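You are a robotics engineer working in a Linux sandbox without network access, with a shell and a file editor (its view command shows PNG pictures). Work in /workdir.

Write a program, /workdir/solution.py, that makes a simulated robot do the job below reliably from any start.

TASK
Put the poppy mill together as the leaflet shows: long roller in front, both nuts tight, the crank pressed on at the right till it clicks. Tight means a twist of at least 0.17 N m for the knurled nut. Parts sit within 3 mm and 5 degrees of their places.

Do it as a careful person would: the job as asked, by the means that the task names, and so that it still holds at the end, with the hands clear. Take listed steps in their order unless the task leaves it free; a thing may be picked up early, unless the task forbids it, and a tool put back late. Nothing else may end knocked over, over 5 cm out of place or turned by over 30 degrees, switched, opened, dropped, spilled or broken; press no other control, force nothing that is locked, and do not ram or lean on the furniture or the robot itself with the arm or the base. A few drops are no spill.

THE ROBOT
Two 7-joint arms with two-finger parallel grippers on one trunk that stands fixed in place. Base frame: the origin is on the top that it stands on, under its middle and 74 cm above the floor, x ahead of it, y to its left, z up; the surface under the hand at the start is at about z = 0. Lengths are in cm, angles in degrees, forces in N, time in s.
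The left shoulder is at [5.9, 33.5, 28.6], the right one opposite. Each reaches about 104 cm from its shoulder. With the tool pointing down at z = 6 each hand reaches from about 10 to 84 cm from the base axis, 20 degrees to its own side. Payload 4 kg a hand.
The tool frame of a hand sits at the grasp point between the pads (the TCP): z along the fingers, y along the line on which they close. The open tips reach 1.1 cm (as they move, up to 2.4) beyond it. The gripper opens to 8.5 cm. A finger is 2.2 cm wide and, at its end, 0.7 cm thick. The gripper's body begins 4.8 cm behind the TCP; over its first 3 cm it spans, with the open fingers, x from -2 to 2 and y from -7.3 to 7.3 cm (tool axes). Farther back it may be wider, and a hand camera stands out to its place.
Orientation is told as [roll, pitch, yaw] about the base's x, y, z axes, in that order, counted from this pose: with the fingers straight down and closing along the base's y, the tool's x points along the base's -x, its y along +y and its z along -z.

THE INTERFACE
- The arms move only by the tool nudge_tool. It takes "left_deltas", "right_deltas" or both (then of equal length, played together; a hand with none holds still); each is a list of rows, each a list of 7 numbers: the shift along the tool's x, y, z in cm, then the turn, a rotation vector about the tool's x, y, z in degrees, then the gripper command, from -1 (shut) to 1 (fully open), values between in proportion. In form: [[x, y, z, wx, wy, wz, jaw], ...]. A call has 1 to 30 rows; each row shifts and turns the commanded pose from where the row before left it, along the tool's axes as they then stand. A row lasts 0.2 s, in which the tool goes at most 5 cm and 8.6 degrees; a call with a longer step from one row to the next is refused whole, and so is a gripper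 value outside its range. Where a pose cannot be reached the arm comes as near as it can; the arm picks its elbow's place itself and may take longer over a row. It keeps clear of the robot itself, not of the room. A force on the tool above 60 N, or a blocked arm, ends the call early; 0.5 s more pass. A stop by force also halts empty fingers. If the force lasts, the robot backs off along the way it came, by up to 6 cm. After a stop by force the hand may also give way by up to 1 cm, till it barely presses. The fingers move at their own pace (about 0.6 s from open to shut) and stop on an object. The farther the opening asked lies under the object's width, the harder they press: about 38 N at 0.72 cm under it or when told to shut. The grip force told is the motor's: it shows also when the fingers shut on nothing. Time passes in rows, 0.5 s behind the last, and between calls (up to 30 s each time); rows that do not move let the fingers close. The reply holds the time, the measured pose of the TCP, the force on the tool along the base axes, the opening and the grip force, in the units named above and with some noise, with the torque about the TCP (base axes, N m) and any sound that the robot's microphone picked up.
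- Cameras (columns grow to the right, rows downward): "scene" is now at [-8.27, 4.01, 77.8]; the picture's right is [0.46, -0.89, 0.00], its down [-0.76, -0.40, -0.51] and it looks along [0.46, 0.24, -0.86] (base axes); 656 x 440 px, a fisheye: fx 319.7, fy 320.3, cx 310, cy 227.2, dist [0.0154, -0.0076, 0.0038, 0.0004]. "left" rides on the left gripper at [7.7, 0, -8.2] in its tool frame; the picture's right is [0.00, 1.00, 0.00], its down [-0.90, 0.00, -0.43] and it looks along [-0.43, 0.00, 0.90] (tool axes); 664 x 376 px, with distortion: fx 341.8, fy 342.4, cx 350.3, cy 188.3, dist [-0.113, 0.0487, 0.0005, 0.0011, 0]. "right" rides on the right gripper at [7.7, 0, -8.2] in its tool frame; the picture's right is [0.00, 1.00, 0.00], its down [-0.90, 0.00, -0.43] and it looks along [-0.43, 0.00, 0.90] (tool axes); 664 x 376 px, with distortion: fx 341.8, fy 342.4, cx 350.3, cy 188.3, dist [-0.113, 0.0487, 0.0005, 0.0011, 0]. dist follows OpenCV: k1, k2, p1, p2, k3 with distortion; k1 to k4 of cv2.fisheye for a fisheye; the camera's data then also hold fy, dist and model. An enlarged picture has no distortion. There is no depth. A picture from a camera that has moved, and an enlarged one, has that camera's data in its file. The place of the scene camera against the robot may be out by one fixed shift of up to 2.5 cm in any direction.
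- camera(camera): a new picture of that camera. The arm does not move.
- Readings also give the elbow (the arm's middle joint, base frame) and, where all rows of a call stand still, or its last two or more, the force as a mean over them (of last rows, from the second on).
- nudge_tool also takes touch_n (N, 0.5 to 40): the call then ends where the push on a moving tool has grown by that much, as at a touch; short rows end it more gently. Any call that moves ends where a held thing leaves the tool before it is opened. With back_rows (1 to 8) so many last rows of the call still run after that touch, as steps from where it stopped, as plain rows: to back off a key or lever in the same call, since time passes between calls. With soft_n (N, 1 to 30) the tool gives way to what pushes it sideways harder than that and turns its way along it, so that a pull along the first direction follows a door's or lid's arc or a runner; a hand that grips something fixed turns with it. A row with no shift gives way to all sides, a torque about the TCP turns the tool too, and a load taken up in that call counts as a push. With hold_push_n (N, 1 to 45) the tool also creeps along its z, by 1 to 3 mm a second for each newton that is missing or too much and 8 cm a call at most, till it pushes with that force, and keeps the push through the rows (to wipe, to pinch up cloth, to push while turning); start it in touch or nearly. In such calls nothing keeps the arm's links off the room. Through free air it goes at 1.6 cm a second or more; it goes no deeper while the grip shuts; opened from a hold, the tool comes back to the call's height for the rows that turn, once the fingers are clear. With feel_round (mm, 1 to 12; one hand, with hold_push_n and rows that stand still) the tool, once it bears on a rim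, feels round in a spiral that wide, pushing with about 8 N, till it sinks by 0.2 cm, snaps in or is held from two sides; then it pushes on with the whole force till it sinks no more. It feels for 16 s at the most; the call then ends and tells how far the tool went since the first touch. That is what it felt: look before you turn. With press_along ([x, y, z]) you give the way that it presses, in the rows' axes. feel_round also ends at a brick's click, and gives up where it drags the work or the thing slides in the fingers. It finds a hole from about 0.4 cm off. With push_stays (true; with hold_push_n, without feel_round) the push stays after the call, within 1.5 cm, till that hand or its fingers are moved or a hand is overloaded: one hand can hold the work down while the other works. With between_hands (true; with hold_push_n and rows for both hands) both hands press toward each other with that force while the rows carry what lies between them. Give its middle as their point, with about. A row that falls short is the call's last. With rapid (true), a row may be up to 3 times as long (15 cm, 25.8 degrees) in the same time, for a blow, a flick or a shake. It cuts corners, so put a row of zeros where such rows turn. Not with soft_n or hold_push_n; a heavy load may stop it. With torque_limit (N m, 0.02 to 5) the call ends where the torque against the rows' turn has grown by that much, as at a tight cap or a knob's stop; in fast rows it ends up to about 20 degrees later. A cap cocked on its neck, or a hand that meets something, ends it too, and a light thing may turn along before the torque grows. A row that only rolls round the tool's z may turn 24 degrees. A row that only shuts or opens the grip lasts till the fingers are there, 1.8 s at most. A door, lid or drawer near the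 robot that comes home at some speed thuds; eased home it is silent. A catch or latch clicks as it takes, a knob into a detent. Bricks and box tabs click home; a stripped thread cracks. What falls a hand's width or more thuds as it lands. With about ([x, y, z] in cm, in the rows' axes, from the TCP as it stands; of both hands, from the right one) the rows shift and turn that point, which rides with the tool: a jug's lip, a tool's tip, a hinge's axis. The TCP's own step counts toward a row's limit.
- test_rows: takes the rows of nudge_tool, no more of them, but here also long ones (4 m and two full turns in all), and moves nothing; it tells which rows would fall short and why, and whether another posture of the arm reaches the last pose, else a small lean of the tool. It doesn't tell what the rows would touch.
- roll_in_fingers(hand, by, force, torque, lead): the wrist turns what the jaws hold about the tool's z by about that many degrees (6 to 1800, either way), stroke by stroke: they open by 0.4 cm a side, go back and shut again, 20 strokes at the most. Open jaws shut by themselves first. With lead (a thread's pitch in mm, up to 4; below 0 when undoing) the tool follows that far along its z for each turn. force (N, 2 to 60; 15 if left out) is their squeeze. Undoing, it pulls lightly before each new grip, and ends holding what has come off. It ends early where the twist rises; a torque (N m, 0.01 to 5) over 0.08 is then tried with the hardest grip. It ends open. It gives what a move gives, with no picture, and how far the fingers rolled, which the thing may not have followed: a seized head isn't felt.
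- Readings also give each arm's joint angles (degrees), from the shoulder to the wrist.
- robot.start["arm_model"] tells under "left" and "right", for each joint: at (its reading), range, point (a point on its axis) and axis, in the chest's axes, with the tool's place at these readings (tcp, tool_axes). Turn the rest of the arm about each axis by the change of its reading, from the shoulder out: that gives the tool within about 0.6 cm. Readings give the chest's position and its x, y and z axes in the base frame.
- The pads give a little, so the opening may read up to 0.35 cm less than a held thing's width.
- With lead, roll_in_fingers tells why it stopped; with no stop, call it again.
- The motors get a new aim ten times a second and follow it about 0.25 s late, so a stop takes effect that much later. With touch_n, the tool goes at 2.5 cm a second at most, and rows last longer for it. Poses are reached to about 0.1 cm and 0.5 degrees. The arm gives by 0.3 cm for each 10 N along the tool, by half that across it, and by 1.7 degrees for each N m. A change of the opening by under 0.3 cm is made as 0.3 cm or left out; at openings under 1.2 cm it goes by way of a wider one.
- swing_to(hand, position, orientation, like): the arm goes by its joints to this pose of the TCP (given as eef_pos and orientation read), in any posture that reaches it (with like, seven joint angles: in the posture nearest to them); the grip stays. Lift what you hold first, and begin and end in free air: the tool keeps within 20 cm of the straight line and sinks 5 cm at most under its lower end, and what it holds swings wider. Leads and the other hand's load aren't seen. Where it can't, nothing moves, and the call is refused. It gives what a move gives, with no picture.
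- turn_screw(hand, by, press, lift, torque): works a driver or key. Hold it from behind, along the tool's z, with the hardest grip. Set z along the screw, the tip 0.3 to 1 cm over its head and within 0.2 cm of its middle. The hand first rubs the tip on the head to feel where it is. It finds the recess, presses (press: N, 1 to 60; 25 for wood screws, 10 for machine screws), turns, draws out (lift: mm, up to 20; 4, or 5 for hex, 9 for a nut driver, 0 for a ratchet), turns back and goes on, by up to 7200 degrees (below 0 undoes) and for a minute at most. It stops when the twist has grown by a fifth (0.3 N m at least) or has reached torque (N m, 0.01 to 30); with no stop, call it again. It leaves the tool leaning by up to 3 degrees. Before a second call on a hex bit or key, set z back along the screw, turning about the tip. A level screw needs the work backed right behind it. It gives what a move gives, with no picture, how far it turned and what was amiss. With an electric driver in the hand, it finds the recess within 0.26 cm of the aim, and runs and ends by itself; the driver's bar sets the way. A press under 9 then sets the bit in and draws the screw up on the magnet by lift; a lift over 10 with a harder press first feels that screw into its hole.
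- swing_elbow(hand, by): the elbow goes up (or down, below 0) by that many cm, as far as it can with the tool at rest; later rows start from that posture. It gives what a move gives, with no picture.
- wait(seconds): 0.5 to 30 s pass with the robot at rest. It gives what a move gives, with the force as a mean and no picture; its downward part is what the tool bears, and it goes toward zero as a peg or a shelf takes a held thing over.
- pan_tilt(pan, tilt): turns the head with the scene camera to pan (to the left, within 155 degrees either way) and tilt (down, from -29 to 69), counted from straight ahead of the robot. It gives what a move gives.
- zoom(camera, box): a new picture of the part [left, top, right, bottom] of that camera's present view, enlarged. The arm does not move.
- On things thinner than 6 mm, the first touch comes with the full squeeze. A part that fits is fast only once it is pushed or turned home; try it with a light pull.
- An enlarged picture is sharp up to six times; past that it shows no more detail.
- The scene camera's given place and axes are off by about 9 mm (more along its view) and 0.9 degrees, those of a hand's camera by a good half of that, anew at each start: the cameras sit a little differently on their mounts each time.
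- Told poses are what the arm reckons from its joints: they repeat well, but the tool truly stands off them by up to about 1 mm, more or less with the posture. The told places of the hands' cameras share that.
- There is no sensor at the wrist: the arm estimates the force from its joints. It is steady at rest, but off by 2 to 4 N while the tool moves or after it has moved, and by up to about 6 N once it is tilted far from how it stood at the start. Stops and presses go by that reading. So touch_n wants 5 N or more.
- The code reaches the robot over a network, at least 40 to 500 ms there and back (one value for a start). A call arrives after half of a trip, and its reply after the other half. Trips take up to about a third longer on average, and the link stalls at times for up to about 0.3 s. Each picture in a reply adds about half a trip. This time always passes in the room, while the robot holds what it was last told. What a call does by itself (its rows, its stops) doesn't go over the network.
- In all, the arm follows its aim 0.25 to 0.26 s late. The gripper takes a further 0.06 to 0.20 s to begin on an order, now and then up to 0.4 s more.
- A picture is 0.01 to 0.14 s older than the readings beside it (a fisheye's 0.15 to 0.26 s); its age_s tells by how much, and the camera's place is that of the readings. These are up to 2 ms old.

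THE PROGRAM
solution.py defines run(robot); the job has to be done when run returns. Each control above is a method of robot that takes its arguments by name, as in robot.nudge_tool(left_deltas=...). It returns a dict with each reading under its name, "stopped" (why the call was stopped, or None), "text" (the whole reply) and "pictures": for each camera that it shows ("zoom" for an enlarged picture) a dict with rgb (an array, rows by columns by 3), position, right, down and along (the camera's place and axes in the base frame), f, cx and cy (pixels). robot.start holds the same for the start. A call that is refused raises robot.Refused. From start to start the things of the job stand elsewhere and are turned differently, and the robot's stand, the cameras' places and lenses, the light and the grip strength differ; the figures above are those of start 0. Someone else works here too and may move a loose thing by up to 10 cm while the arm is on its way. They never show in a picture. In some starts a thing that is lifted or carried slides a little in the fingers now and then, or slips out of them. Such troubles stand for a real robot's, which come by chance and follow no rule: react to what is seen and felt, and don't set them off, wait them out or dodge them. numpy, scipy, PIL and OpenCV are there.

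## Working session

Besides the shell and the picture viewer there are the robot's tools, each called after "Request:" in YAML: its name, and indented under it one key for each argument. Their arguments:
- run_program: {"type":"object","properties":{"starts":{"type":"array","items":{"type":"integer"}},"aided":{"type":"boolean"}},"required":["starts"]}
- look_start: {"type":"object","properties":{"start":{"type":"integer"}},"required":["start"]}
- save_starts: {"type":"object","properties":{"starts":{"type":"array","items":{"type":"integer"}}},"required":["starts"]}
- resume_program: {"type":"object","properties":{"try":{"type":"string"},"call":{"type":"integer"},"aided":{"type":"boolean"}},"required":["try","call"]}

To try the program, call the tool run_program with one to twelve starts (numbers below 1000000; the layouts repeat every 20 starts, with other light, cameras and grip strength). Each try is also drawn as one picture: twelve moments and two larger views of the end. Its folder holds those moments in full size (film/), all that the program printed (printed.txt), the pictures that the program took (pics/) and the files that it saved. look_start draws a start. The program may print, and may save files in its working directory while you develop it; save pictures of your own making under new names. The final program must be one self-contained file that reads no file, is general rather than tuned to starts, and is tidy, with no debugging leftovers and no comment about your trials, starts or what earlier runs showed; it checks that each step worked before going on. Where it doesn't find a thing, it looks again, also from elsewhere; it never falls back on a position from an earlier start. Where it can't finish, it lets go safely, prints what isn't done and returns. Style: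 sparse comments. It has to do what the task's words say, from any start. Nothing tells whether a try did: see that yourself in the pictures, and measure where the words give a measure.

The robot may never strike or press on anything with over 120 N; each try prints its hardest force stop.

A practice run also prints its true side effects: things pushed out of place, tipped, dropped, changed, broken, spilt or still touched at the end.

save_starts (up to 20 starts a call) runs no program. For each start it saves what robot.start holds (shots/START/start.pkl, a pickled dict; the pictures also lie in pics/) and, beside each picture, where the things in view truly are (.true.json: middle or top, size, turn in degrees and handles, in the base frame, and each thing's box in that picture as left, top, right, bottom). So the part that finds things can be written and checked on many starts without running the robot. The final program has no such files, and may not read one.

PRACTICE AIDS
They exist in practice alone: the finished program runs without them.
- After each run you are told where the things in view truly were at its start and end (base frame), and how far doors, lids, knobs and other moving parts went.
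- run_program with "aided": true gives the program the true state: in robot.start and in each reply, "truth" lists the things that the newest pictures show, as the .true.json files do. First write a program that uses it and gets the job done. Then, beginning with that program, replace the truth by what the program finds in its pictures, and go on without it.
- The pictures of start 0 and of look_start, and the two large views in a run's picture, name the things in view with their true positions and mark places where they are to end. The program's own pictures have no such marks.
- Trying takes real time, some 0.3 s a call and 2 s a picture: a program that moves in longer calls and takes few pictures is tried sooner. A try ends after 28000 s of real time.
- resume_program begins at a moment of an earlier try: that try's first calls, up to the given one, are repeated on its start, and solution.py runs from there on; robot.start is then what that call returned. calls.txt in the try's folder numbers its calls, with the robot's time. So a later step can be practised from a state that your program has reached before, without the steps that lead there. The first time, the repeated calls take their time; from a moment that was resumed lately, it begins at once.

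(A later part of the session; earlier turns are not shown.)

```bash
cd /workdir; ls; ls src dev runs; wc -l src/* dev/*.py; cat src/a_geom.py
```

```text
dev
pics
runs
shots
solution.py
src
start0
dev:
col0.py
dims.py
e1.py
e2.py
e3.py
e4.py
e5.py
fit1.pkl
fit2.pkl
g1.py
g2.py
g3.py
g4.py
lib0.py
mont.py
sh.py

runs:
002_start1
003_start0
004_start0
005_start0
006_start0
007_start0
009_start100
009_start101
009_start102
009_start103
009_start104
009_start105
009_start106
009_start107
009_start108
009_start109
009_start110
009_start111

src:
a_geom.py
b_parts.py
  163 src/a_geom.py
  147 src/b_parts.py
   21 dev/col0.py
  160 dev/dims.py
   15 dev/e1.py
   23 dev/e2.py
   28 dev/e3.py
   31 dev/e4.py
   18 dev/e5.py
   21 dev/g1.py
   45 dev/g2.py
   13 dev/g3.py
   35 dev/g4.py
   50 dev/lib0.py
   12 dev/mont.py
   12 dev/sh.py
  794 total
"""Puts the poppy mill together. Lengths are in cm, angles in degrees, poses are 4 x 4 matrices."""
import itertools

import cv2
import numpy as np
from scipy.spatial import cKDTree
from scipy.spatial.transform import Rotation


# ---------------------------------------------------------------- poses

def pose(shift=(0, 0, 0), turn=(0, 0, 0)):
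    T = np.eye(4)
    T[:3, :3] = cv2.Rodrigues(np.radians(np.asarray(turn, float)))[0]
    T[:3, 3] = shift
    return T


def at(x=0.0, y=0.0, z=0.0):
    return pose((x, y, z))


def rot_x(angle):
    return pose(turn=(angle, 0, 0))


def rot_y(angle):
    return pose(turn=(0, angle, 0))


def rot_z(angle):
    return pose(turn=(0, 0, angle))


def inv(T):
    out = np.eye(4)
    out[:3, :3] = T[:3, :3].T
    out[:3, 3] = -T[:3, :3].T @ T[:3, 3]
    return out


def apply(T, points):
    return np.asarray(points, float) @ T[:3, :3].T + T[:3, 3]


def shifted(T, by):
    out = T.copy()
    out[:3, 3] += by
    return out


def turn_of(T):
    return Rotation.from_matrix(T[:3, :3]).as_rotvec(degrees=True)


def apart(A, B):
    return np.linalg.norm(A[:3, 3] - B[:3, 3]), np.linalg.norm(turn_of(inv(A) @ B))


def unit(v):
    return v / np.maximum(np.linalg.norm(v, axis=-1, keepdims=True), 1e-9)


# ---------------------------------------------------------------- meshes

def rect(x0, x1, y0, y1, z):
    return [(x0, y0, z), (x1, y0, z), (x1, y1, z), (x0, y1, z)]


def loft(rings, colour, place=np.eye(4)):
    return apply(place, np.array(rings, float)), colour


def box(xs, ys, zs, colour):
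    return loft([rect(*sorted(xs), *sorted(ys), z) for z in sorted(zs)], colour)


def trunk(profile, colour):
    return loft([rect(-x, x, -y, y, z) for x, y, z in profile], colour)


def lathe(profile, colour, place=np.eye(4), n=24):
    a = np.arange(n) * 2 * np.pi / n
    grow = 2 / (1 + np.cos(np.pi / n))
    return loft([np.c_[grow * r * np.cos(a), grow * r * np.sin(a), np.full(n, z)] for r, z in profile], colour, place)


def prism(outline, ys, colour):
    """An outline in x and z, counterclockwise, drawn out along y."""
    return loft([[(x, y, z) for x, z in outline] for y in sorted(ys, reverse=True)], colour)


class Shape:
    def __init__(self, solids):
        verts, faces, colours, base = [], [], [], 0
        for rings, colour in solids:
            k, n = rings.shape[:2]
            ids = base + np.arange(k * n).reshape(k, n)
            new = [ids[0, ::-1], ids[-1]]
            new += [np.array([ids[i, j], ids[i, (j + 1) % n], ids[i + 1, (j + 1) % n], ids[i + 1, j]])
                    for i in range(k - 1) for j in range(n)]
            verts.append(rings.reshape(-1, 3))
            faces += new
            colours += [colour] * len(new)
            base += k * n
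        self.verts = V = np.vstack(verts)
        self.colours = np.array(colours)
        self.tris = np.array([(f[0], f[i], f[i + 1]) for f in faces for i in range(1, len(f) - 1)])
        self.owner = np.repeat(np.arange(len(faces)), [len(f) - 2 for f in faces])
        span = np.cross(V[self.tris[:, 1]] - V[self.tris[:, 0]], V[self.tris[:, 2]] - V[self.tris[:, 0]])
        total = np.zeros((len(faces), 3))
        np.add.at(total, self.owner, span)
        self.normals = unit(total)
        self.offsets = np.sum(self.normals * V[[f[0] for f in faces]], 1)
        self.areas = np.sum(span * self.normals[self.owner], 1) / 2
        sides = {(f[i - 1], f[i]): k for k, f in enumerate(faces) for i in range(len(f))}
        self.edges = np.array([(a, b, k, sides[b, a]) for (a, b), k in sides.items() if a < b])
        self.sharp = np.sum(self.normals[self.edges[:, 2]] * self.normals[self.edges[:, 3]], 1) < 0.8
        self.middle = (V.min(0) + V.max(0)) / 2
        self.radius = np.linalg.norm(V - self.middle, axis=1).max()
        self.skins = {}

    def outline(self, eye, step):
        """Evenly spread spots on the edges that face the eye: vertex, vertex, share."""
        front = self.normals @ eye > self.offsets
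        a, b, left, right = self.edges.T
        seen = (front[left] != front[right]) | (self.sharp & front[left])
        a, b = a[seen], b[seen]
        length = np.linalg.norm(self.verts[b] - self.verts[a], axis=1)
        ends = np.cumsum(length)
        spots = np.arange(step / 2, ends[-1], step)
        k = np.searchsorted(ends, spots)
        return a[k], b[k], 1 - (ends[k] - spots) / length[k]

    def hides(self, eye, points, slack=0.06):
        out = np.zeros(len(points), bool)
        rays = points - eye
        reach = np.linalg.norm(rays, axis=1)
        near = np.linalg.norm(np.cross(rays, self.middle - eye), axis=1) < self.radius * reach
        front = (self.normals @ eye > self.offsets)[self.owner]
        if not near.any() or not front.any():
            return out
        rays = (rays[near] * (1 - slack / reach[near])[:, None]).astype(np.float32)
        a, b, c = (self.verts[self.tris[front, i]] - eye for i in range(3))
        sign = np.sign(self.areas[front])
        face = self.owner[front]
        hit = rays @ self.normals[face].T.astype(np.float32) < self.offsets[face] - self.normals[face] @ eye
        for p, q in ((a, b), (b, c), (c, a)):
            hit &= rays @ (np.cross(p, q) * sign[:, None]).T.astype(np.float32) < 0
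        out[near] = hit @ sign > 0.5
        return out

    def skin(self, step):
        """Points spread over the surface, and the face of each."""
        if step not in self.skins:
            ends = np.cumsum(np.abs(self.areas))
            k = np.searchsorted(ends, np.arange(step ** 2 / 2, ends[-1], step ** 2))
            k = k[self.areas[k] > 0]
            w = np.arange(len(k))[:, None] * [0.7548777, 0.5698403] % 1
            w = np.where(w.sum(1, keepdims=True) > 1, 1 - w, w)
            a, b, c = (self.verts[self.tris[k, i]] for i in range(3))
            self.skins[step] = a + (b - a) * w[:, :1] + (c - a) * w[:, 1:], self.owner[k]
        return self.skins[step]
```

```bash
cd /workdir; cat src/b_parts.py; cat dev/lib0.py; cat dev/e5.py
```

```text
# ---------------------------------------------------------------- the mill and its parts
# The body's frame lies on the table under its middle: x to its back, y to its left.

FLOOR, WALL_TOP, SLOT_X, AXLE_Z, STUD_Y, STUD_TOP, LEDGE_Z = 1.15, 12.17, 1.86, 9.57, 5.7, 14.05, 11.53
KEEPER_LEG, KEEPER_TOP, HOPPER_TOP, COVER_LIP, AXLE_END, CRANK_SEAT = 2.04, 3.2, 8.45, 0.79, 9.0, 7.4
ALONG_Y = rot_x(-90)


def slotted_wall(half, foot, top, slot_x, slot_z, ys):
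    outline = [(-half, foot), (half, foot), (half, top)]
    for x in (slot_x, -slot_x):
        outline += [(x + 0.65, top), (x + 0.45, top - 0.2), (x + 0.45, slot_z),
                    (x - 0.45, slot_z), (x - 0.45, top - 0.2), (x - 0.65, top)]
    return prism(outline + [(-half, top)], ys, "wood")


def body_solids():
    solids = [box((-6.8, 6.8), (-7, 7), (0, FLOOR), "wood"), box((5.6, 6.8), (-4, 4), (FLOOR, 6.5), "wood")]
    for y in (1, -1):
        solids += [slotted_wall(6.8, FLOOR, WALL_TOP, SLOT_X, AXLE_Z - 0.4, (4 * y, 7 * y)),
                   lathe([(0.3, WALL_TOP), (0.3, STUD_TOP - 0.1), (0.2, STUD_TOP)], "steel", at(y=STUD_Y * y), 12),
                   box((-1.15, 1.15), (7 * y, 9.16 * y), (0, 0.27), "steel")]
        for x in (1, -1):
            solids += [box((4.46 * x, 6.8 * x), (2.84 * y, 4 * y), (10.38, LEDGE_Z), "steel"),
                       box((6.16 * x, 6.8 * x), (2.84 * y, 4 * y), (LEDGE_Z, 12.42), "steel")]
    return solids


def roller_solids(end):
    return [lathe([(1.65, -3.9), (1.8, -3.75), (1.8, 3.75), (1.65, 3.9)], "stone", ALONG_Y),
            lathe([(0.4, 3.9), (0.4, 6.1), (0.3, 6.2)], "steel", ALONG_Y, 12),
            lathe([(0.3, -end), (0.4, 0.1 - end), (0.4, -3.9)], "steel", ALONG_Y, 12)]


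def keeper_solids():
    legs = [prism([(x - 0.27, 0), (x + 0.27, 0), (x + 0.39, 0.16), (x + 0.39, KEEPER_LEG), (x - 0.39, KEEPER_LEG),
                   (x - 0.39, 0.16)], (-1.19, 1.19), "black") for x in (SLOT_X, -SLOT_X)]
    return legs + [box((-3.38, 3.38), (-1.19, 1.19), (KEEPER_LEG, KEEPER_TOP), "black"),
                   lathe([(0.35, KEEPER_LEG - 0.001), (0.35, KEEPER_TOP + 0.001)], "black", n=16)]


def tip_reach(opening):
    return np.sqrt(5.715 ** 2 - (opening / 2 - 0.59) ** 2) - 3.19


def pinches(spot, across, width, depths, cost=0.0):
    """Grips that close along one line, from all round it: tool pose in the part's frame, width, cost."""
    across = np.array(across, float)
    first = np.cross(across, [1, 0, 0] if abs(across[2]) > 0.9 else [0, 0, 1])
    out = []
    for sign, angle, (rank, depth) in itertools.product((1, -1), range(0, 360, 15), enumerate(depths)):
        z = apply(pose(turn=across * angle), unit(first))
        G = np.eye(4)
        G[:3, :3] = np.c_[np.cross(sign * across, z), sign * across, z]
        G[:3, 3] = spot + z * (depth - tip_reach(width))
        out.append((G, width, cost + 0.6 * rank))
    return out


def round_pinches(spot, width, depths, step, cost=0.0):
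    return [grip for a in np.radians(np.arange(0, 180, step))
            for grip in pinches(spot, (np.cos(a), np.sin(a), 0), width, depths, cost)]


class Kind:
    """turns: the part's turns about z that look alike. lies: the ways it can lie, the usual ones first."""

    def __init__(self, solids, colour, turns=1, lies=(np.eye(4),), usual=1, grips=()):
        self.shape, self.colour, self.turns, self.usual, self.grips = Shape(solids), colour, turns, usual, list(grips)
        self.lies = [shifted(T, -apply(T, self.shape.middle) * [1, 1, 0] - [0, 0, apply(T, self.shape.verts)[:, 2].min()])
                     for T in lies]


UP, OVER, SIDE, END = np.eye(4), rot_x(180), rot_x(90), rot_y(90)
ROLLER_GRIPS = pinches((0, 0, 0), (1, 0, 0), 3.6, (0.9,))
KINDS = {
    "body": Kind(body_solids(), "wood"),
    "leaflet": Kind([prism([(-9.65, 0), (9.65, 0), (0, 26.5)], (-21, 21), "paper")], "paper", 2),
    "rest": Kind([box((-6.2, 6.2), (-5.6, 5.6), (0, 0.45), "wood")]
                 + [slotted_wall(6.2, 0.45, 3.15, 3.6, 2.38, (4.2 * y, 5.6 * y)) for y in (1, -1)], "wood", 2),
    "scuttle": Kind(
        [trunk([(5.94, 3.78, 0), (5.94, 3.78, 4.9), (5.52, 3.41, 4.9), (5.52, 3.41, 0.42)], "walnut"),
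         lathe([(0.56, 0), (0.56, 0.76), (0.95, 1.14), (0.95, 2.08), (0.77, 2.21)], "brass",
               at(-5.94, 0, 2.77) @ rot_y(-90), 16)],
        "walnut", 1, (UP, SIDE, rot_x(-90), OVER, END),
        grips=pinches((-5.77, 0, 4.4), (1, 0, 0), 0.45, (0.45,)) + pinches((0, 0, 3.2), (0, 1, 0), 7.7, (0.9,), 0.5)
        + pinches((5.77, 0, 3.7), (1, 0, 0), 0.45, (0.8,), 1)
        + [g for y in (1, -1) for g in pinches((-0.5, 3.62 * y, 3.7), (0, 1, 0), 0.45, (0.8,), 1)]),
    "long roller": Kind(roller_solids(AXLE_END), "stone", 1, grips=ROLLER_GRIPS),
    "short roller": Kind(roller_solids(6.2), "stone", 2, grips=ROLLER_GRIPS),
    "keeper": Kind(keeper_solids(), "black", 2, (UP, SIDE, OVER, rot_y(60.5), END),
                   grips=pinches((0, 0, 2.7), (0, 1, 0), 2.4, (0.5, 0.3))
                   + pinches((0, 0, 2.7), (1, 0, 0), 6.8, (0.5, 0.3), 1.5)),
    "nut": Kind([lathe([(0.32, 0.6), (0.32, 0), (0.8, 0), (0.8, 0.4), (1.24, 0.4), (1.24, 1.55), (0.32, 1.55), (0.32, 0.9)],
                       "brass")],
                "brass", 24, (UP, OVER, SIDE), grips=round_pinches((0, 0, 1), 2.45, (0.7, 0.45), 15)),
    "crank": Kind(
        [lathe([(0.42, 1.5), (0.42, 0), (1.08, 0), (1.08, 2.05), (0.93, 2.19)], "red"),
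         box((0.89, 7.56), (-0.76, 0.76), (0.02, 0.54), "red"),
         lathe([(0.58, 0.54), (0.99, 1.51), (0.99, 5.53), (0.68, 5.79)], "wood", at(6.69))],
        "red", 1, (UP, rot_x(89), rot_x(-89)), 3,
        grips=pinches((0, 0, 1.8), (1, 0, 0), 2.2, (0.85, 0.6)) + pinches((0, 0, 1.3), (1, 0, 0), 2.2, (0.6,))
        + pinches((0, 0, 1.3), (0, 1, 0), 2.2, (0.9, 0.6)) + pinches((0, 0, 1.8), (0, 1, 0), 2.2, (0.85,), 0.3)),
    "hopper": Kind(
        [trunk([(5.94, 3.88, 0), (5.94, 3.88, 0.38)], "steel"),
         trunk([(1.56, 3.88, 0.38), (5.59, 3.88, 7.28), (5.59, 3.88, HOPPER_TOP), (5.29, 3.58, HOPPER_TOP),
                (5.29, 3.58, 7.25), (1.27, 3.56, 0.4)], "steel")],
        "steel", 2, (UP, SIDE, OVER, rot_y(87.6)),
        grips=pinches((0, 0, 7.2), (0, 1, 0), 7.8, (1.1,))
        + [g for y in (1, -1) for g in pinches((0, 3.73 * y, 7.2), (0, 1, 0), 0.3, (0.9,), 1)]),
    "cover": Kind(
        [trunk([(5.15, 3.45, 0), (5.15, 3.45, COVER_LIP)], "wood"), trunk([(5.8, 4.1, COVER_LIP), (5.8, 4.1, 1.23)], "wood"),
         lathe([(0.81, 1.23), (1.09, 1.94), (1.09, 3.15), (0.8, 3.47)], "wood")],
        "wood", 2, (UP, rot_x(146), rot_y(156)), grips=round_pinches((0, 0, 2.55), 2.2, (1.0, 0.7), 15)),
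}
PARTS = {name: KINDS[name.rstrip(" 12")] for name in (
    "body", "leaflet", "scuttle", "crank", "long roller", "short roller", "rest", "cover", "nut 1", "nut 2",
    "keeper 1", "keeper 2", "hopper")}


# ---------------------------------------------------------------- the hand

def pad_solids(opening):
    tip = tip_reach(opening)
    outline = [(-1.1, tip - 3.74), (1.1, tip - 3.74), (1.1, tip - 0.44), (0.97, tip - 0.13), (0.66, tip),
               (-0.66, tip), (-0.97, tip - 0.13), (-1.1, tip - 0.44)]
    return [prism(outline, (y * (opening / 2 + a), y * (opening / 2 + b)), "black")
            for y in (1, -1) for a, b in ((0, 0.153), (0.153, 0.667))]


def finger_boxes(opening):
    """Rows of x, y and z limits in the tool's frame."""
    tip, y = tip_reach(opening), opening / 2
    one = [(-0.8, 0.8, y, y + 0.7, tip - 0.3, tip), (-1.1, 1.1, y, y + 0.7, tip - 3.75, tip - 0.25),
           (-0.75, 0.75, y + 0.7, y + 1.35, tip - 3.4, tip - 0.6), (-1.4, 1.4, y + 0.2, y + 1.5, tip - 5.2, tip - 3.3),
           (-1.4, 1.4, y + 1.5, y + 3.2, tip - 5.4, tip - 3.8), (-2, 2, 0.3, max(y + 3.2, 5.3), -6, tip - 5.2)]
    return one + [(x0, x1, -y1, -y0, z0, z1) for x0, x1, y0, y1, z0, z1 in one]


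HAND_BOXES = [(-2, 2, -7.3, 7.3, -8.5, -4.8), (-3.8, 3.8, -3.8, 3.8, -22, -8.5), (-6.1, -3.7, -1.9, 1.9, -11.6, -7.4),
              (3.7, 9.8, -1.5, 1.5, -12.5, -7.6), (3.7, 8.2, -4.7, 4.7, -16.6, -13.4)]


def finger_shape(opening):
    return Shape([box(b[0:2], b[2:4], b[4:6], "black") for b in finger_boxes(opening)])
import numpy as np, cv2, pickle, time
from scipy.spatial.transform import Rotation as Rot
R0=np.diag([-1.,1,-1])
def ori2R(o): return Rot.from_euler('xyz',o,degrees=True).as_matrix()@R0
def R2ori(R): return Rot.from_matrix(R@R0).as_euler('xyz',degrees=True)
def Rz(a): return Rot.from_euler('z',a,degrees=True).as_matrix()
def Ry(a): return Rot.from_euler('y',a,degrees=True).as_matrix()
def Rx(a): return Rot.from_euler('x',a,degrees=True).as_matrix()
CAMP=np.array([7.7,0,-8.2]); CAMA=np.array([-0.43,0,0.903])
class B:
    def __init__(s,robot):
        s.r=robot; s.last=robot.start; s.jaw={'left':1.,'right':1.}; s.log=[]
    def pose(s,h): return np.array(s.last[h+'_eef_pos']),ori2R(s.last[h+'_orientation'])
    def rows(s,h,p,R,step=4.5,ang=8.,jaw=None,frm=None):
        p0,Ra=frm or s.pose(h)
        rv=Rot.from_matrix(Ra.T@R).as_rotvec(degrees=True)
        n=max(1,int(np.ceil(max(np.linalg.norm(p-p0)/step,np.linalg.norm(rv)/ang))))
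        out=[];Rc=Ra
        for i in range(n):
            out.append([*(Rc.T@(p-p0)/n),*(rv/n),s.jaw[h] if jaw is None else jaw]); Rc=Rc@Rot.from_rotvec(rv/n,degrees=True).as_matrix()
        return [[float(x) for x in r] for r in out]
    def go(s,h,p,R,jaw=None,step=4.5,ang=8.,**kw):
        if jaw is not None: s.jaw[h]=jaw
        rows=s.rows(h,np.array(p,float),R,step,ang)
        for i in range(0,len(rows),30):
            s.last=s.r.nudge_tool(**{h+'_deltas':rows[i:i+30]},**kw)
            if s.last['stopped']: print('STOP',s.last['stopped']);break
        q,Q=s.pose(h)
        e=np.linalg.norm(q-p)
        if e>0.3: print('miss',h,p,q)
        return s.last
    def swing(s,h,p,R,**kw):
        s.last=s.r.swing_to(hand=h,position=[float(x) for x in p],orientation=[float(x) for x in R2ori(R)],**kw); return s.last
    def shot(s,h,tag='',box=None):
        r=s.r.camera(camera=h) if box is None else s.r.zoom(camera=h,box=[int(x) for x in box])
        p=r['pictures'][h if box is None else 'zoom']
        d=dict(p); d['tag']=tag; d['cam']=h; d['zoom']=box
        if h!='scene': d['tcp']=s.pose(h); d['open']=s.last[h+'_opening']
        if 'truth' in r: d['truth']=r['truth']
        s.log.append(d); return d
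    def save(s,name='log.pkl'): pickle.dump(s.log,open(name,'wb'))
def viewpose(target,dist,yaw,elev):
    # camera looks at target heading yaw, elev degrees below level
    R=Rz(yaw)@Ry(-(64.55-elev))@R0
    a=R@CAMA
    return np.array(target)-a*dist-R@CAMP,R
def project(d,P):
    R=np.array([d['right'],d['down'],d['along']]); q=(np.atleast_2d(P)-d['position'])@R.T
    K=np.array([[d['f'],0,d['cx']],[0,d.get('fy',d['f']),d['cy']],[0,0,1]])
    return cv2.projectPoints(q,np.zeros(3),np.zeros(3),K,np.array(d.get('dist',np.zeros(5)),float))[0].reshape(-1,2)
def fish(p,P):
    R=np.array([p['right'],p['down'],p['along']]); q=R@(np.array(P)-p['position'])
    return cv2.fisheye.projectPoints(q.reshape(1,1,3),np.zeros(3),np.zeros(3),np.array([[p['f'],0,p['cx']],[0,p['fy'],p['cy']],[0,0,1]]),np.array(p['dist']))[0].ravel()
def run(robot):
    b=B(robot); b.log.append(dict(tag='start',cam='none',start={k:v for k,v in robot.start.items() if k!='pictures'}))
    rl=b.rows('left',np.array([46.,24,48]),R0); rr=b.rows('right',np.array([46.,-24,48]),R0)
    n=max(len(rl),len(rr)); z=[[0,0,0,0,0,0,1]]
    b.last=robot.nudge_tool(left_deltas=rl+z*(n-len(rl)),right_deltas=rr+z*(n-len(rr)))
    b.last=robot.pan_tilt(pan=0,tilt=62)
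    s=b.shot('scene','raw'); s['read']={k:v for k,v in b.last.items() if k!='pictures'}
    for x in (24,62):
        for y in (36,0,-36):
            u,v=fish(s,[x,y,2]); w=s['f']*29/np.linalg.norm(np.array([x,y,2])-s['position'])
            b.shot('scene',f'{x} {y}',[max(0,u-w),max(0,v-w),min(656,u+w),min(440,v+w)])
    for h in ('left','right'): b.shot(h,'fingers',[130,200,570,376])
    b.go('left',[25,22,22],Rz(10)@R0); b.shot('left','wide',[0,0,664,376])
    b.go('right',[25,-18,22],Rz(25)@R0); b.shot('right','wide',[0,0,664,376])
    b.save()
```

```bash
cd /workdir; cat dev/dims.py; cat dev/mont.py dev/sh.py
```

```text
import sys,pickle,json
exec(open('/workdir/src/a_geom.py').read())
from types import SimpleNamespace as NS
ALONG_Y=rot_x(-90); ALONG_X=rot_y(90)
def body(d):
    s=[box((-d.L,d.L),(-d.W,d.W),(0,d.F),'wood'),box((d.bx,d.L),(-d.I,d.I),(d.F,d.bh),'wood')]
    o=[(-d.L,d.F),(d.L,d.F),(d.L,d.H)]
    for c in (d.sx,-d.sx):
        o+=[(c+d.sw+d.ch,d.H),(c+d.sw,d.H-d.cv),(c+d.sw,d.sz),(c-d.sw,d.sz),(c-d.sw,d.H-d.cv),(c-d.sw-d.ch,d.H)]
    o+=[(-d.L,d.H)]
    for y in (1,-1):
        s.append(prism(o,(y*d.I,y*d.W),'wood'))
        s.append(lathe([(d.sr,d.H),(d.sr,d.st-.1),(d.sr-.1,d.st)],'steel',at(0,y*d.sy),16))
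        s.append(box((-d.tx,d.tx),(y*d.W,y*d.ty),(0,d.tz),'steel'))
        for x in (1,-1):
            s.append(box((x*d.k0,x*d.L),(y*d.ky,y*d.I),(d.kz0,d.kz1),'steel'))
            s.append(box((x*d.k1,x*d.L),(y*d.ky,y*d.I),(d.kz1,d.kz2),'steel'))
    return s
def scuttle(d):
    return [trunk([(d.L,d.W,0),(d.L,d.W,d.H),(d.l,d.w,d.H),(d.l,d.w,d.F)],'walnut'),
      lathe([(d.r0,0),(d.r0,d.z1),(d.r1,d.z2),(d.r1,d.z3),(d.r2,d.z4)],'brass',at(-d.L,0,d.kz)@rot_y(-90))]
def keeper(d):
    s=[box((-d.L,d.L),(-d.W,d.W),(d.z0,d.H),'black'),lathe([(d.r,d.H-.001),(d.r,d.H+.001)],'black')]
    for c in (d.c,-d.c):
        s.append(prism([(c-d.t+.12,0),(c+d.t-.12,0),(c+d.t,.16),(c+d.t,d.z0),(c-d.t,d.z0),(c-d.t,.16)],(-d.w,d.w),'black'))
    return s
def nut(d):
    return [lathe([(d.r0,0),(d.r0,d.z0),(d.R,d.z0),(d.R,d.H),(d.r,d.H),(d.r,.1)],'brass')]
def hopper(d):
    return [trunk([(d.L,d.W,0),(d.L,d.W,d.F)],'steel'),trunk([(d.b,d.bw,d.F),(d.l,d.w,d.z1),(d.l,d.w,d.H),(d.li,d.wi,d.H),(d.li,d.wi,d.z2),(d.bi,d.bwi,d.F)],'steel')]
def cover(d):
    return [trunk([(d.L,d.W,d.z0),(d.L,d.W,d.z1)],'wood'),lathe([(d.r0,d.z1),(d.R,d.z2),(d.R,d.z3),(d.r1,d.H)],'wood')]
def crank(d):
    return [lathe([(d.rb,1.5),(d.rb,0),(d.R,0),(d.R,d.H-.15),(d.R-.15,d.H)],'red'),box((d.a0,d.L),(-d.w,d.w),(d.z0,d.z1),'red'),
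      lathe([(d.r0,d.z1),(d.r,d.h1),(d.r,d.h2),(d.r1,d.h3)],'wood',at(d.c))]
def roller(d):
    return [lathe([(d.R-d.c,-d.L),(d.R,-d.L+d.c),(d.R,d.L-d.c),(d.R-d.c,d.L)],'stone',ALONG_Y,32),
      lathe([(d.r,d.L),(d.r,d.e1-.1),(d.r-.1,d.e1)],'steel',ALONG_Y,16),lathe([(d.r-.1,-d.e2),(d.r,.1-d.e2),(d.r,-d.L)],'steel',ALONG_Y,16)]
def rest(d):
    o=[(-d.L,d.F),(d.L,d.F),(d.L,d.H)]
    for c in (d.sx,-d.sx):
        o+=[(c+d.sw+d.ch,d.H),(c+d.sw,d.H-d.ch),(c+d.sw,d.sz),(c-d.sw,d.sz),(c-d.sw,d.H-d.ch),(c-d.sw-d.ch,d.H)]
    o+=[(-d.L,d.H)]
    return [box((-d.L,d.L),(-d.W,d.W),(0,d.F),'wood')]+[prism(o,(y*d.I,y*d.W),'wood') for y in (1,-1)]
D=dict(
 body=(body,dict(L=7,W=7.2,I=4.2,F=.8,H=11.4,bx=6,bh=5.5,sx=1.9,sw=.5,ch=.2,cv=.2,sz=8.2,sr=.3,st=13.7,sy=5.7,tx=1.2,ty=9.6,tz=.3,k0=4.6,k1=6.3,ky=3,kz0=9.8,kz1=10.8,kz2=11.8)),
 scuttle=(scuttle,dict(L=6,W=3.85,H=5,l=5.55,w=3.4,F=.4,r0=.5,r1=.95,r2=.7,z1=.7,z2=1.1,z3=2.0,z4=2.2,kz=2.8)),
 keeper=(keeper,dict(L=3.4,W=1.2,z0=2.05,H=3.25,r=.37,c=1.9,t=.42,w=1.15)),
 nut=(nut,dict(r0=.7,z0=.4,R=1.2,H=1.6,r=.3)),
 hopper=(hopper,dict(L=6,W=3.9,F=.3,b=1.7,bw=3.9,l=5.6,w=3.9,z1=7.3,H=8.5,li=5.3,wi=3.6,z2=7.3,bi=1.4,bwi=3.6)),
 cover=(cover,dict(L=5.8,W=4.1,z0=.6,z1=1.2,r0=.9,R=1.1,z2=2.2,z3=3.2,r1=.8,H=3.5)),
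 crank=(crank,dict(rb=.45,R=1.1,H=2.2,a0=.9,L=7.7,w=.7,z0=0.0,z1=.6,r0=.55,r=1,r1=.75,h1=1.5,h2=5.5,h3=5.8,c=7)),
 long=(roller,dict(R=1.8,c=.15,L=3.9,r=.4,e1=6.2,e2=9)),
 short=(roller,dict(R=1.8,c=.15,L=3.9,r=.4,e1=6.2,e2=6.2)),
 rest=(rest,dict(L=6.2,W=5.6,I=4.2,F=.4,H=3.2,sx=3.6,sw=.5,ch=.2,sz=2.4)),
)
def flat(x,y,z,yaw): return at(x,y,z)@rot_z(yaw)
O=[('body',flat(41.4,0.2,0,0)),('scuttle',flat(21.8,5.5,0,-29)@at(1.1)),('keeper',flat(39.7,40.9,0,156)),('keeper',flat(30,18.5,0,96)),('nut',flat(41.7,20.8,0,0)),('nut',flat(43.4,27.5,0,0)),
 ('hopper',flat(60.6,8.2,0,11)),('cover',flat(35.5,-21.4,0,-81)),('crank',flat(24.9,-29.5,1.1,-75)@rot_x(89)@at(-3.3,0,-2.9)),
 ('long',flat(22.6,-11,2.8,31)@at(0,1.4)),('short',flat(15.8,-13.5,2.8,31)),('rest',flat(18.9,-11.6,0,31))]
class V:
    def __init__(s,d):
        s.d=d; s.cam=d['cam']; im=d['rgb']; s.K=(d['f'],d.get('fy',d['f']),d['cx'],d['cy'])
        if 'dist' in d:
            K=np.array([[s.K[0],0,s.K[2]],[0,s.K[1],s.K[3]],[0,0,1]]); im=cv2.undistort(im,K,np.array(d['dist'],float))
        s.rgb=im; s.log=np.log(im.astype(np.float32)+12); s.T=np.eye(4)
        U,_,Vt=np.linalg.svd(np.array([d['right'],d['down'],d['along']]).T); s.T[:3,:3]=U@Vt; s.T[:3,3]=d['position']; s.bl={}
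    def px(s,q): return np.c_[q[:,0]/q[:,2]*s.K[0]+s.K[2],q[:,1]/q[:,2]*s.K[1]+s.K[3]]
    def blur(s,g):
        if g not in s.bl: s.bl={g:cv2.GaussianBlur(s.log,(0,0),g)}
        return s.bl[g]
def samples(v,C,sh,T,others,step):
    eye=apply(inv(T),C[:3,3]); a,b,t=sh.outline(eye,step)
    P=sh.verts[a]*(1-t[:,None])+sh.verts[b]*t[:,None]
    q=apply(inv(C)@T,P); uv=v.px(q); h,w=v.rgb.shape[:2]
    ok=(q[:,2]>2)&(uv[:,0]>4)&(uv[:,0]<w-5)&(uv[:,1]>4)&(uv[:,1]<h-5)
    a,b,t,P=a[ok],b[ok],t[ok],P[ok]
    ok=np.ones(len(a),bool)
    for s2,T2 in others: ok&=~s2.hides(apply(inv(T2),C[:3,3]),apply(inv(T2)@T,P))
    return a[ok],b[ok],t[ok],P[ok]
def peaks(v,uv,nrm,sig):
    st=max(.5,sig/4); K=int(np.ceil(3*sig/st))+2; off=np.arange(-K,K+1)*st
    im=v.blur(round(max(.7,sig/5),1)); tan=nrm[:,::-1]*[1,-1]
    prof=0
    for k in (-2,0,2):
        g=(uv+tan*k)[:,None]+off[None,:,None]*nrm[:,None]
        prof=prof+cv2.remap(im,g[...,0].astype(np.float32),g[...,1].astype(np.float32),cv2.INTER_LINEAR,borderMode=cv2.BORDER_REPLICATE)/3
    g=np.linalg.norm(prof[:,2:]-prof[:,:-2],axis=2)/(2*st)*max(1,sig/5)
    l,c,r=g[:,:-2],g[:,1:-1],g[:,2:]
    pk=(c>l)&(c>=r); pos=off[2:-2]+st*np.where(pk,.5*(l-r)/np.minimum(l-2*c+r,-1e-9),0)
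    return pos,pk*c**2/(c**2+.05**2)*np.sqrt(c)
def draw(v,C,objs):
    im=np.ascontiguousarray(v.rgb[:,:,::-1]).copy()
    for sh,T in objs:
        P=samples(v,C,sh,T,objs,.1)[3]
        for u in v.px(apply(inv(C)@T,P)): im[int(round(u[1])),int(round(u[0]))]=(255,255,0)
    return np.ascontiguousarray(im[::-1,::-1])
def bundle(views,O,D,cam,slack,stages,fixed=(),table=True,slack_sig=(.05,.05)):
    for sigcm,freedims in stages:
        idx={};n=0;prior=[]
        def add(k,cur,sig):
            nonlocal n
            idx[k]=np.arange(n,n+len(cur)); n+=len(cur); prior.extend(zip(cur,sig))
        for c in cam: add(c,cam[c],[.5]*3+[.5]*3)
        for i in slack: add(('s',i),slack[i],[slack_sig[0]]*3+[slack_sig[1]]*3)
        for i,(nm,T) in enumerate(O):
            if nm in('crank','long','short'): add(i,[0]*6,[1,1,.3,1,1,2])
            else: add(i,[0]*6,[1,1,1e-4,1e-4,1e-4,2])
        add('z',[0],[.3])
        keys={}
        for nm in D:
            keys[nm]=[k for k in D[nm][1] if (nm,k) not in fixed] if freedims else []
            add(nm,[0]*len(keys[nm]),[.1]*len(keys[nm]))
        sh={nm:Shape(f(NS(**d))) for nm,(f,d) in D.items()}
        dV={nm:[(np.vstack([r.reshape(-1,3) for r,_ in f(NS(**{**d,k:d[k]+.01}))])-sh[nm].verts)/.01 for k in keys[nm]] for nm,(f,d) in D.items()}
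        H=np.diag([1/s**2 for _,s in prior]); g=np.array([-c/s**2 for c,s in prior]); objs=[(sh[nm],T) for nm,T in O]; rs=[]
        for v in views:
            C=v.T@pose(cam[v.cam][:3],cam[v.cam][3:])@pose(slack[v.key][:3],slack[v.key][3:])
            for i,(nm,T) in enumerate(O):
                M=inv(C)@T; z=apply(M,sh[nm].middle)[2]
                if z<5 or z>45: continue
                a,b,t,P=samples(v,C,sh[nm],T,objs,max(.1,5*z/v.K[0]))
                if len(a)<10: continue
                q=apply(M,P); uv=v.px(q); tan=unit(v.px(apply(M,P+.01*unit(sh[nm].verts[b]-sh[nm].verts[a])))-uv); nrm=tan[:,::-1]*[1,-1]
                sig=max(1.2,sigcm*v.K[0]/z); pos,w=peaks(v,uv,nrm,sig)
                w=w*np.exp(-.5*(pos/sig)**2); W=w.sum(1); r=(w*pos).sum(1)/(W+1e-9); wt=W/(W+.1)
                G=np.c_[nrm[:,0]*v.K[0]/q[:,2],nrm[:,1]*v.K[1]/q[:,2],-(nrm[:,0]*q[:,0]*v.K[0]+nrm[:,1]*q[:,1]*v.K[1])/q[:,2]**2]
                Jc=np.c_[-G,-np.cross(q,G)*np.pi/180]; Gw=G@C[:3,:3].T; Go=G@M[:3,:3]
                Jo=np.c_[Gw,np.cross(P@T[:3,:3].T,Gw)*np.pi/180]
                Jd=np.array([np.sum(Go*(x[a]*(1-t[:,None])+x[b]*t[:,None]),1) for x in dV[nm]]).T.reshape(len(a),-1)
                J=np.c_[Jc,Jc,Jo,Gw[:,2],Jd]; ii=np.r_[idx[v.cam],idx['s',v.key],idx[i],idx['z'],idx[nm]].astype(int)
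                wt=wt/(3*sig)**2
                H[np.ix_(ii,ii)]+=J.T@(J*wt[:,None]); g[ii]+=J.T@(wt*r); rs.append(r[W>.1]*z/v.K[0])
        x=np.linalg.solve(H,g)*1.3
        for c in cam: cam[c]+=x[idx[c]]
        for i in slack: slack[i]+=x[idx['s',i]]
        for i,(nm,T) in enumerate(O):
            e=x[idx[i]]; T2=pose(turn=e[3:])@T; T2[:3,3]=T[:3,3]+e[:3]+[0,0,x[idx['z']][0]]; O[i]=(nm,T2)
        for nm in D:
            for k,e in zip(keys[nm],x[idx[nm]]): D[nm][1][k]+=e
        print(sigcm,'rms',np.concatenate(rs).std().round(4),flush=True)
def report(O,D,cam):
    for c in cam: print(c,cam[c].round(2))
    for nm,T in O: print(nm,T[:3,3].round(2),Rotation.from_matrix(T[:3,:3]).as_euler('xyz',degrees=True).round(1))
    for nm in D: print(nm,' '.join(f'{k}={v:.2f}' for k,v in D[nm][1].items()))
def load(f):
    L=pickle.load(open(f,'rb')); vs=[V(d) for d in L]
    for v in vs: v.key=tuple(np.round(v.T[:3,3],0))
    return vs
def show(vs,ids,O,D,cam,slack,cols=3):
    from mont import mont
    sh={nm:Shape(f(NS(**d))) for nm,(f,d) in D.items()}; objs=[(sh[nm],T) for nm,T in O]
    mont([draw(vs[i],vs[i].T@pose(cam[vs[i].cam][:3],cam[vs[i].cam][3:])@pose(slack[vs[i].key][:3],slack[vs[i].key][3:]),objs) for i in ids],cols,'/tmp/m.png')
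if __name__=='__main__':
    vs=load('/workdir/runs/006_start0/log.pkl')
    cam={'left':np.zeros(6),'right':np.zeros(6)}; slack={v.key:np.zeros(6) for v in vs}
    use=[v for i,v in enumerate(vs) if i not in (3,65) and (v.d['zoom'] is not None)]
    bundle(use,O,D,cam,slack,[(.5,0)]*4+[(.3,0)]*3+[(.2,1)]*4+[(.1,1)]*4+[(.05,1)]*4+[(.03,1)]*3)
    report(O,D,cam); pickle.dump((O,{k:v[1] for k,v in D.items()},cam,slack),open('/workdir/dev/fit1.pkl','wb'))
    show(vs,[5,8,10,34,36,50,62,69,20],O,D,cam,slack)
import sys,cv2,numpy as np
def mont(ims,cols,out,scale=1,rot=False):
    ims=[cv2.rotate(i,cv2.ROTATE_180) if rot else i for i in ims]
    h=max(i.shape[0] for i in ims);w=max(i.shape[1] for i in ims)
    rows=(len(ims)+cols-1)//cols
    M=np.zeros((rows*h,cols*w,3),np.uint8)
    for k,i in enumerate(ims): M[k//cols*h:k//cols*h+i.shape[0],k%cols*w:k%cols*w+i.shape[1]]=i
    if scale!=1: M=cv2.resize(M,None,fx=scale,fy=scale,interpolation=cv2.INTER_AREA)
    cv2.imwrite(out,M)
if __name__=='__main__':
    out,cols,scale,rot=sys.argv[1],int(sys.argv[2]),float(sys.argv[3]),int(sys.argv[4])
    mont([cv2.imread(f) for f in sys.argv[5:]],cols,out,scale,rot)
import sys,pickle,cv2,numpy as np
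sys.path.insert(0,'/workdir/dev')
from mont import mont
L=pickle.load(open(sys.argv[1],'rb'))
if len(sys.argv)==2:
    for i,d in enumerate(L): print(i,d['cam'],d['tag'],d['rgb'].shape[:2],round(d['f']),end=' | ')
else:
    ims=[]
    for i in sys.argv[4:]:
        d=L[int(i)]; im=np.ascontiguousarray(d['rgb'][::-1,::-1,::-1]) if d['cam']!='scene' else np.ascontiguousarray(d['rgb'][:,:,::-1])
        cv2.putText(im,f"{i} {d['tag']}",(4,14),0,0.5,(0,255,255),1); ims.append(im)
    mont(ims,int(sys.argv[2]),'/tmp/m.png',float(sys.argv[3]))
```

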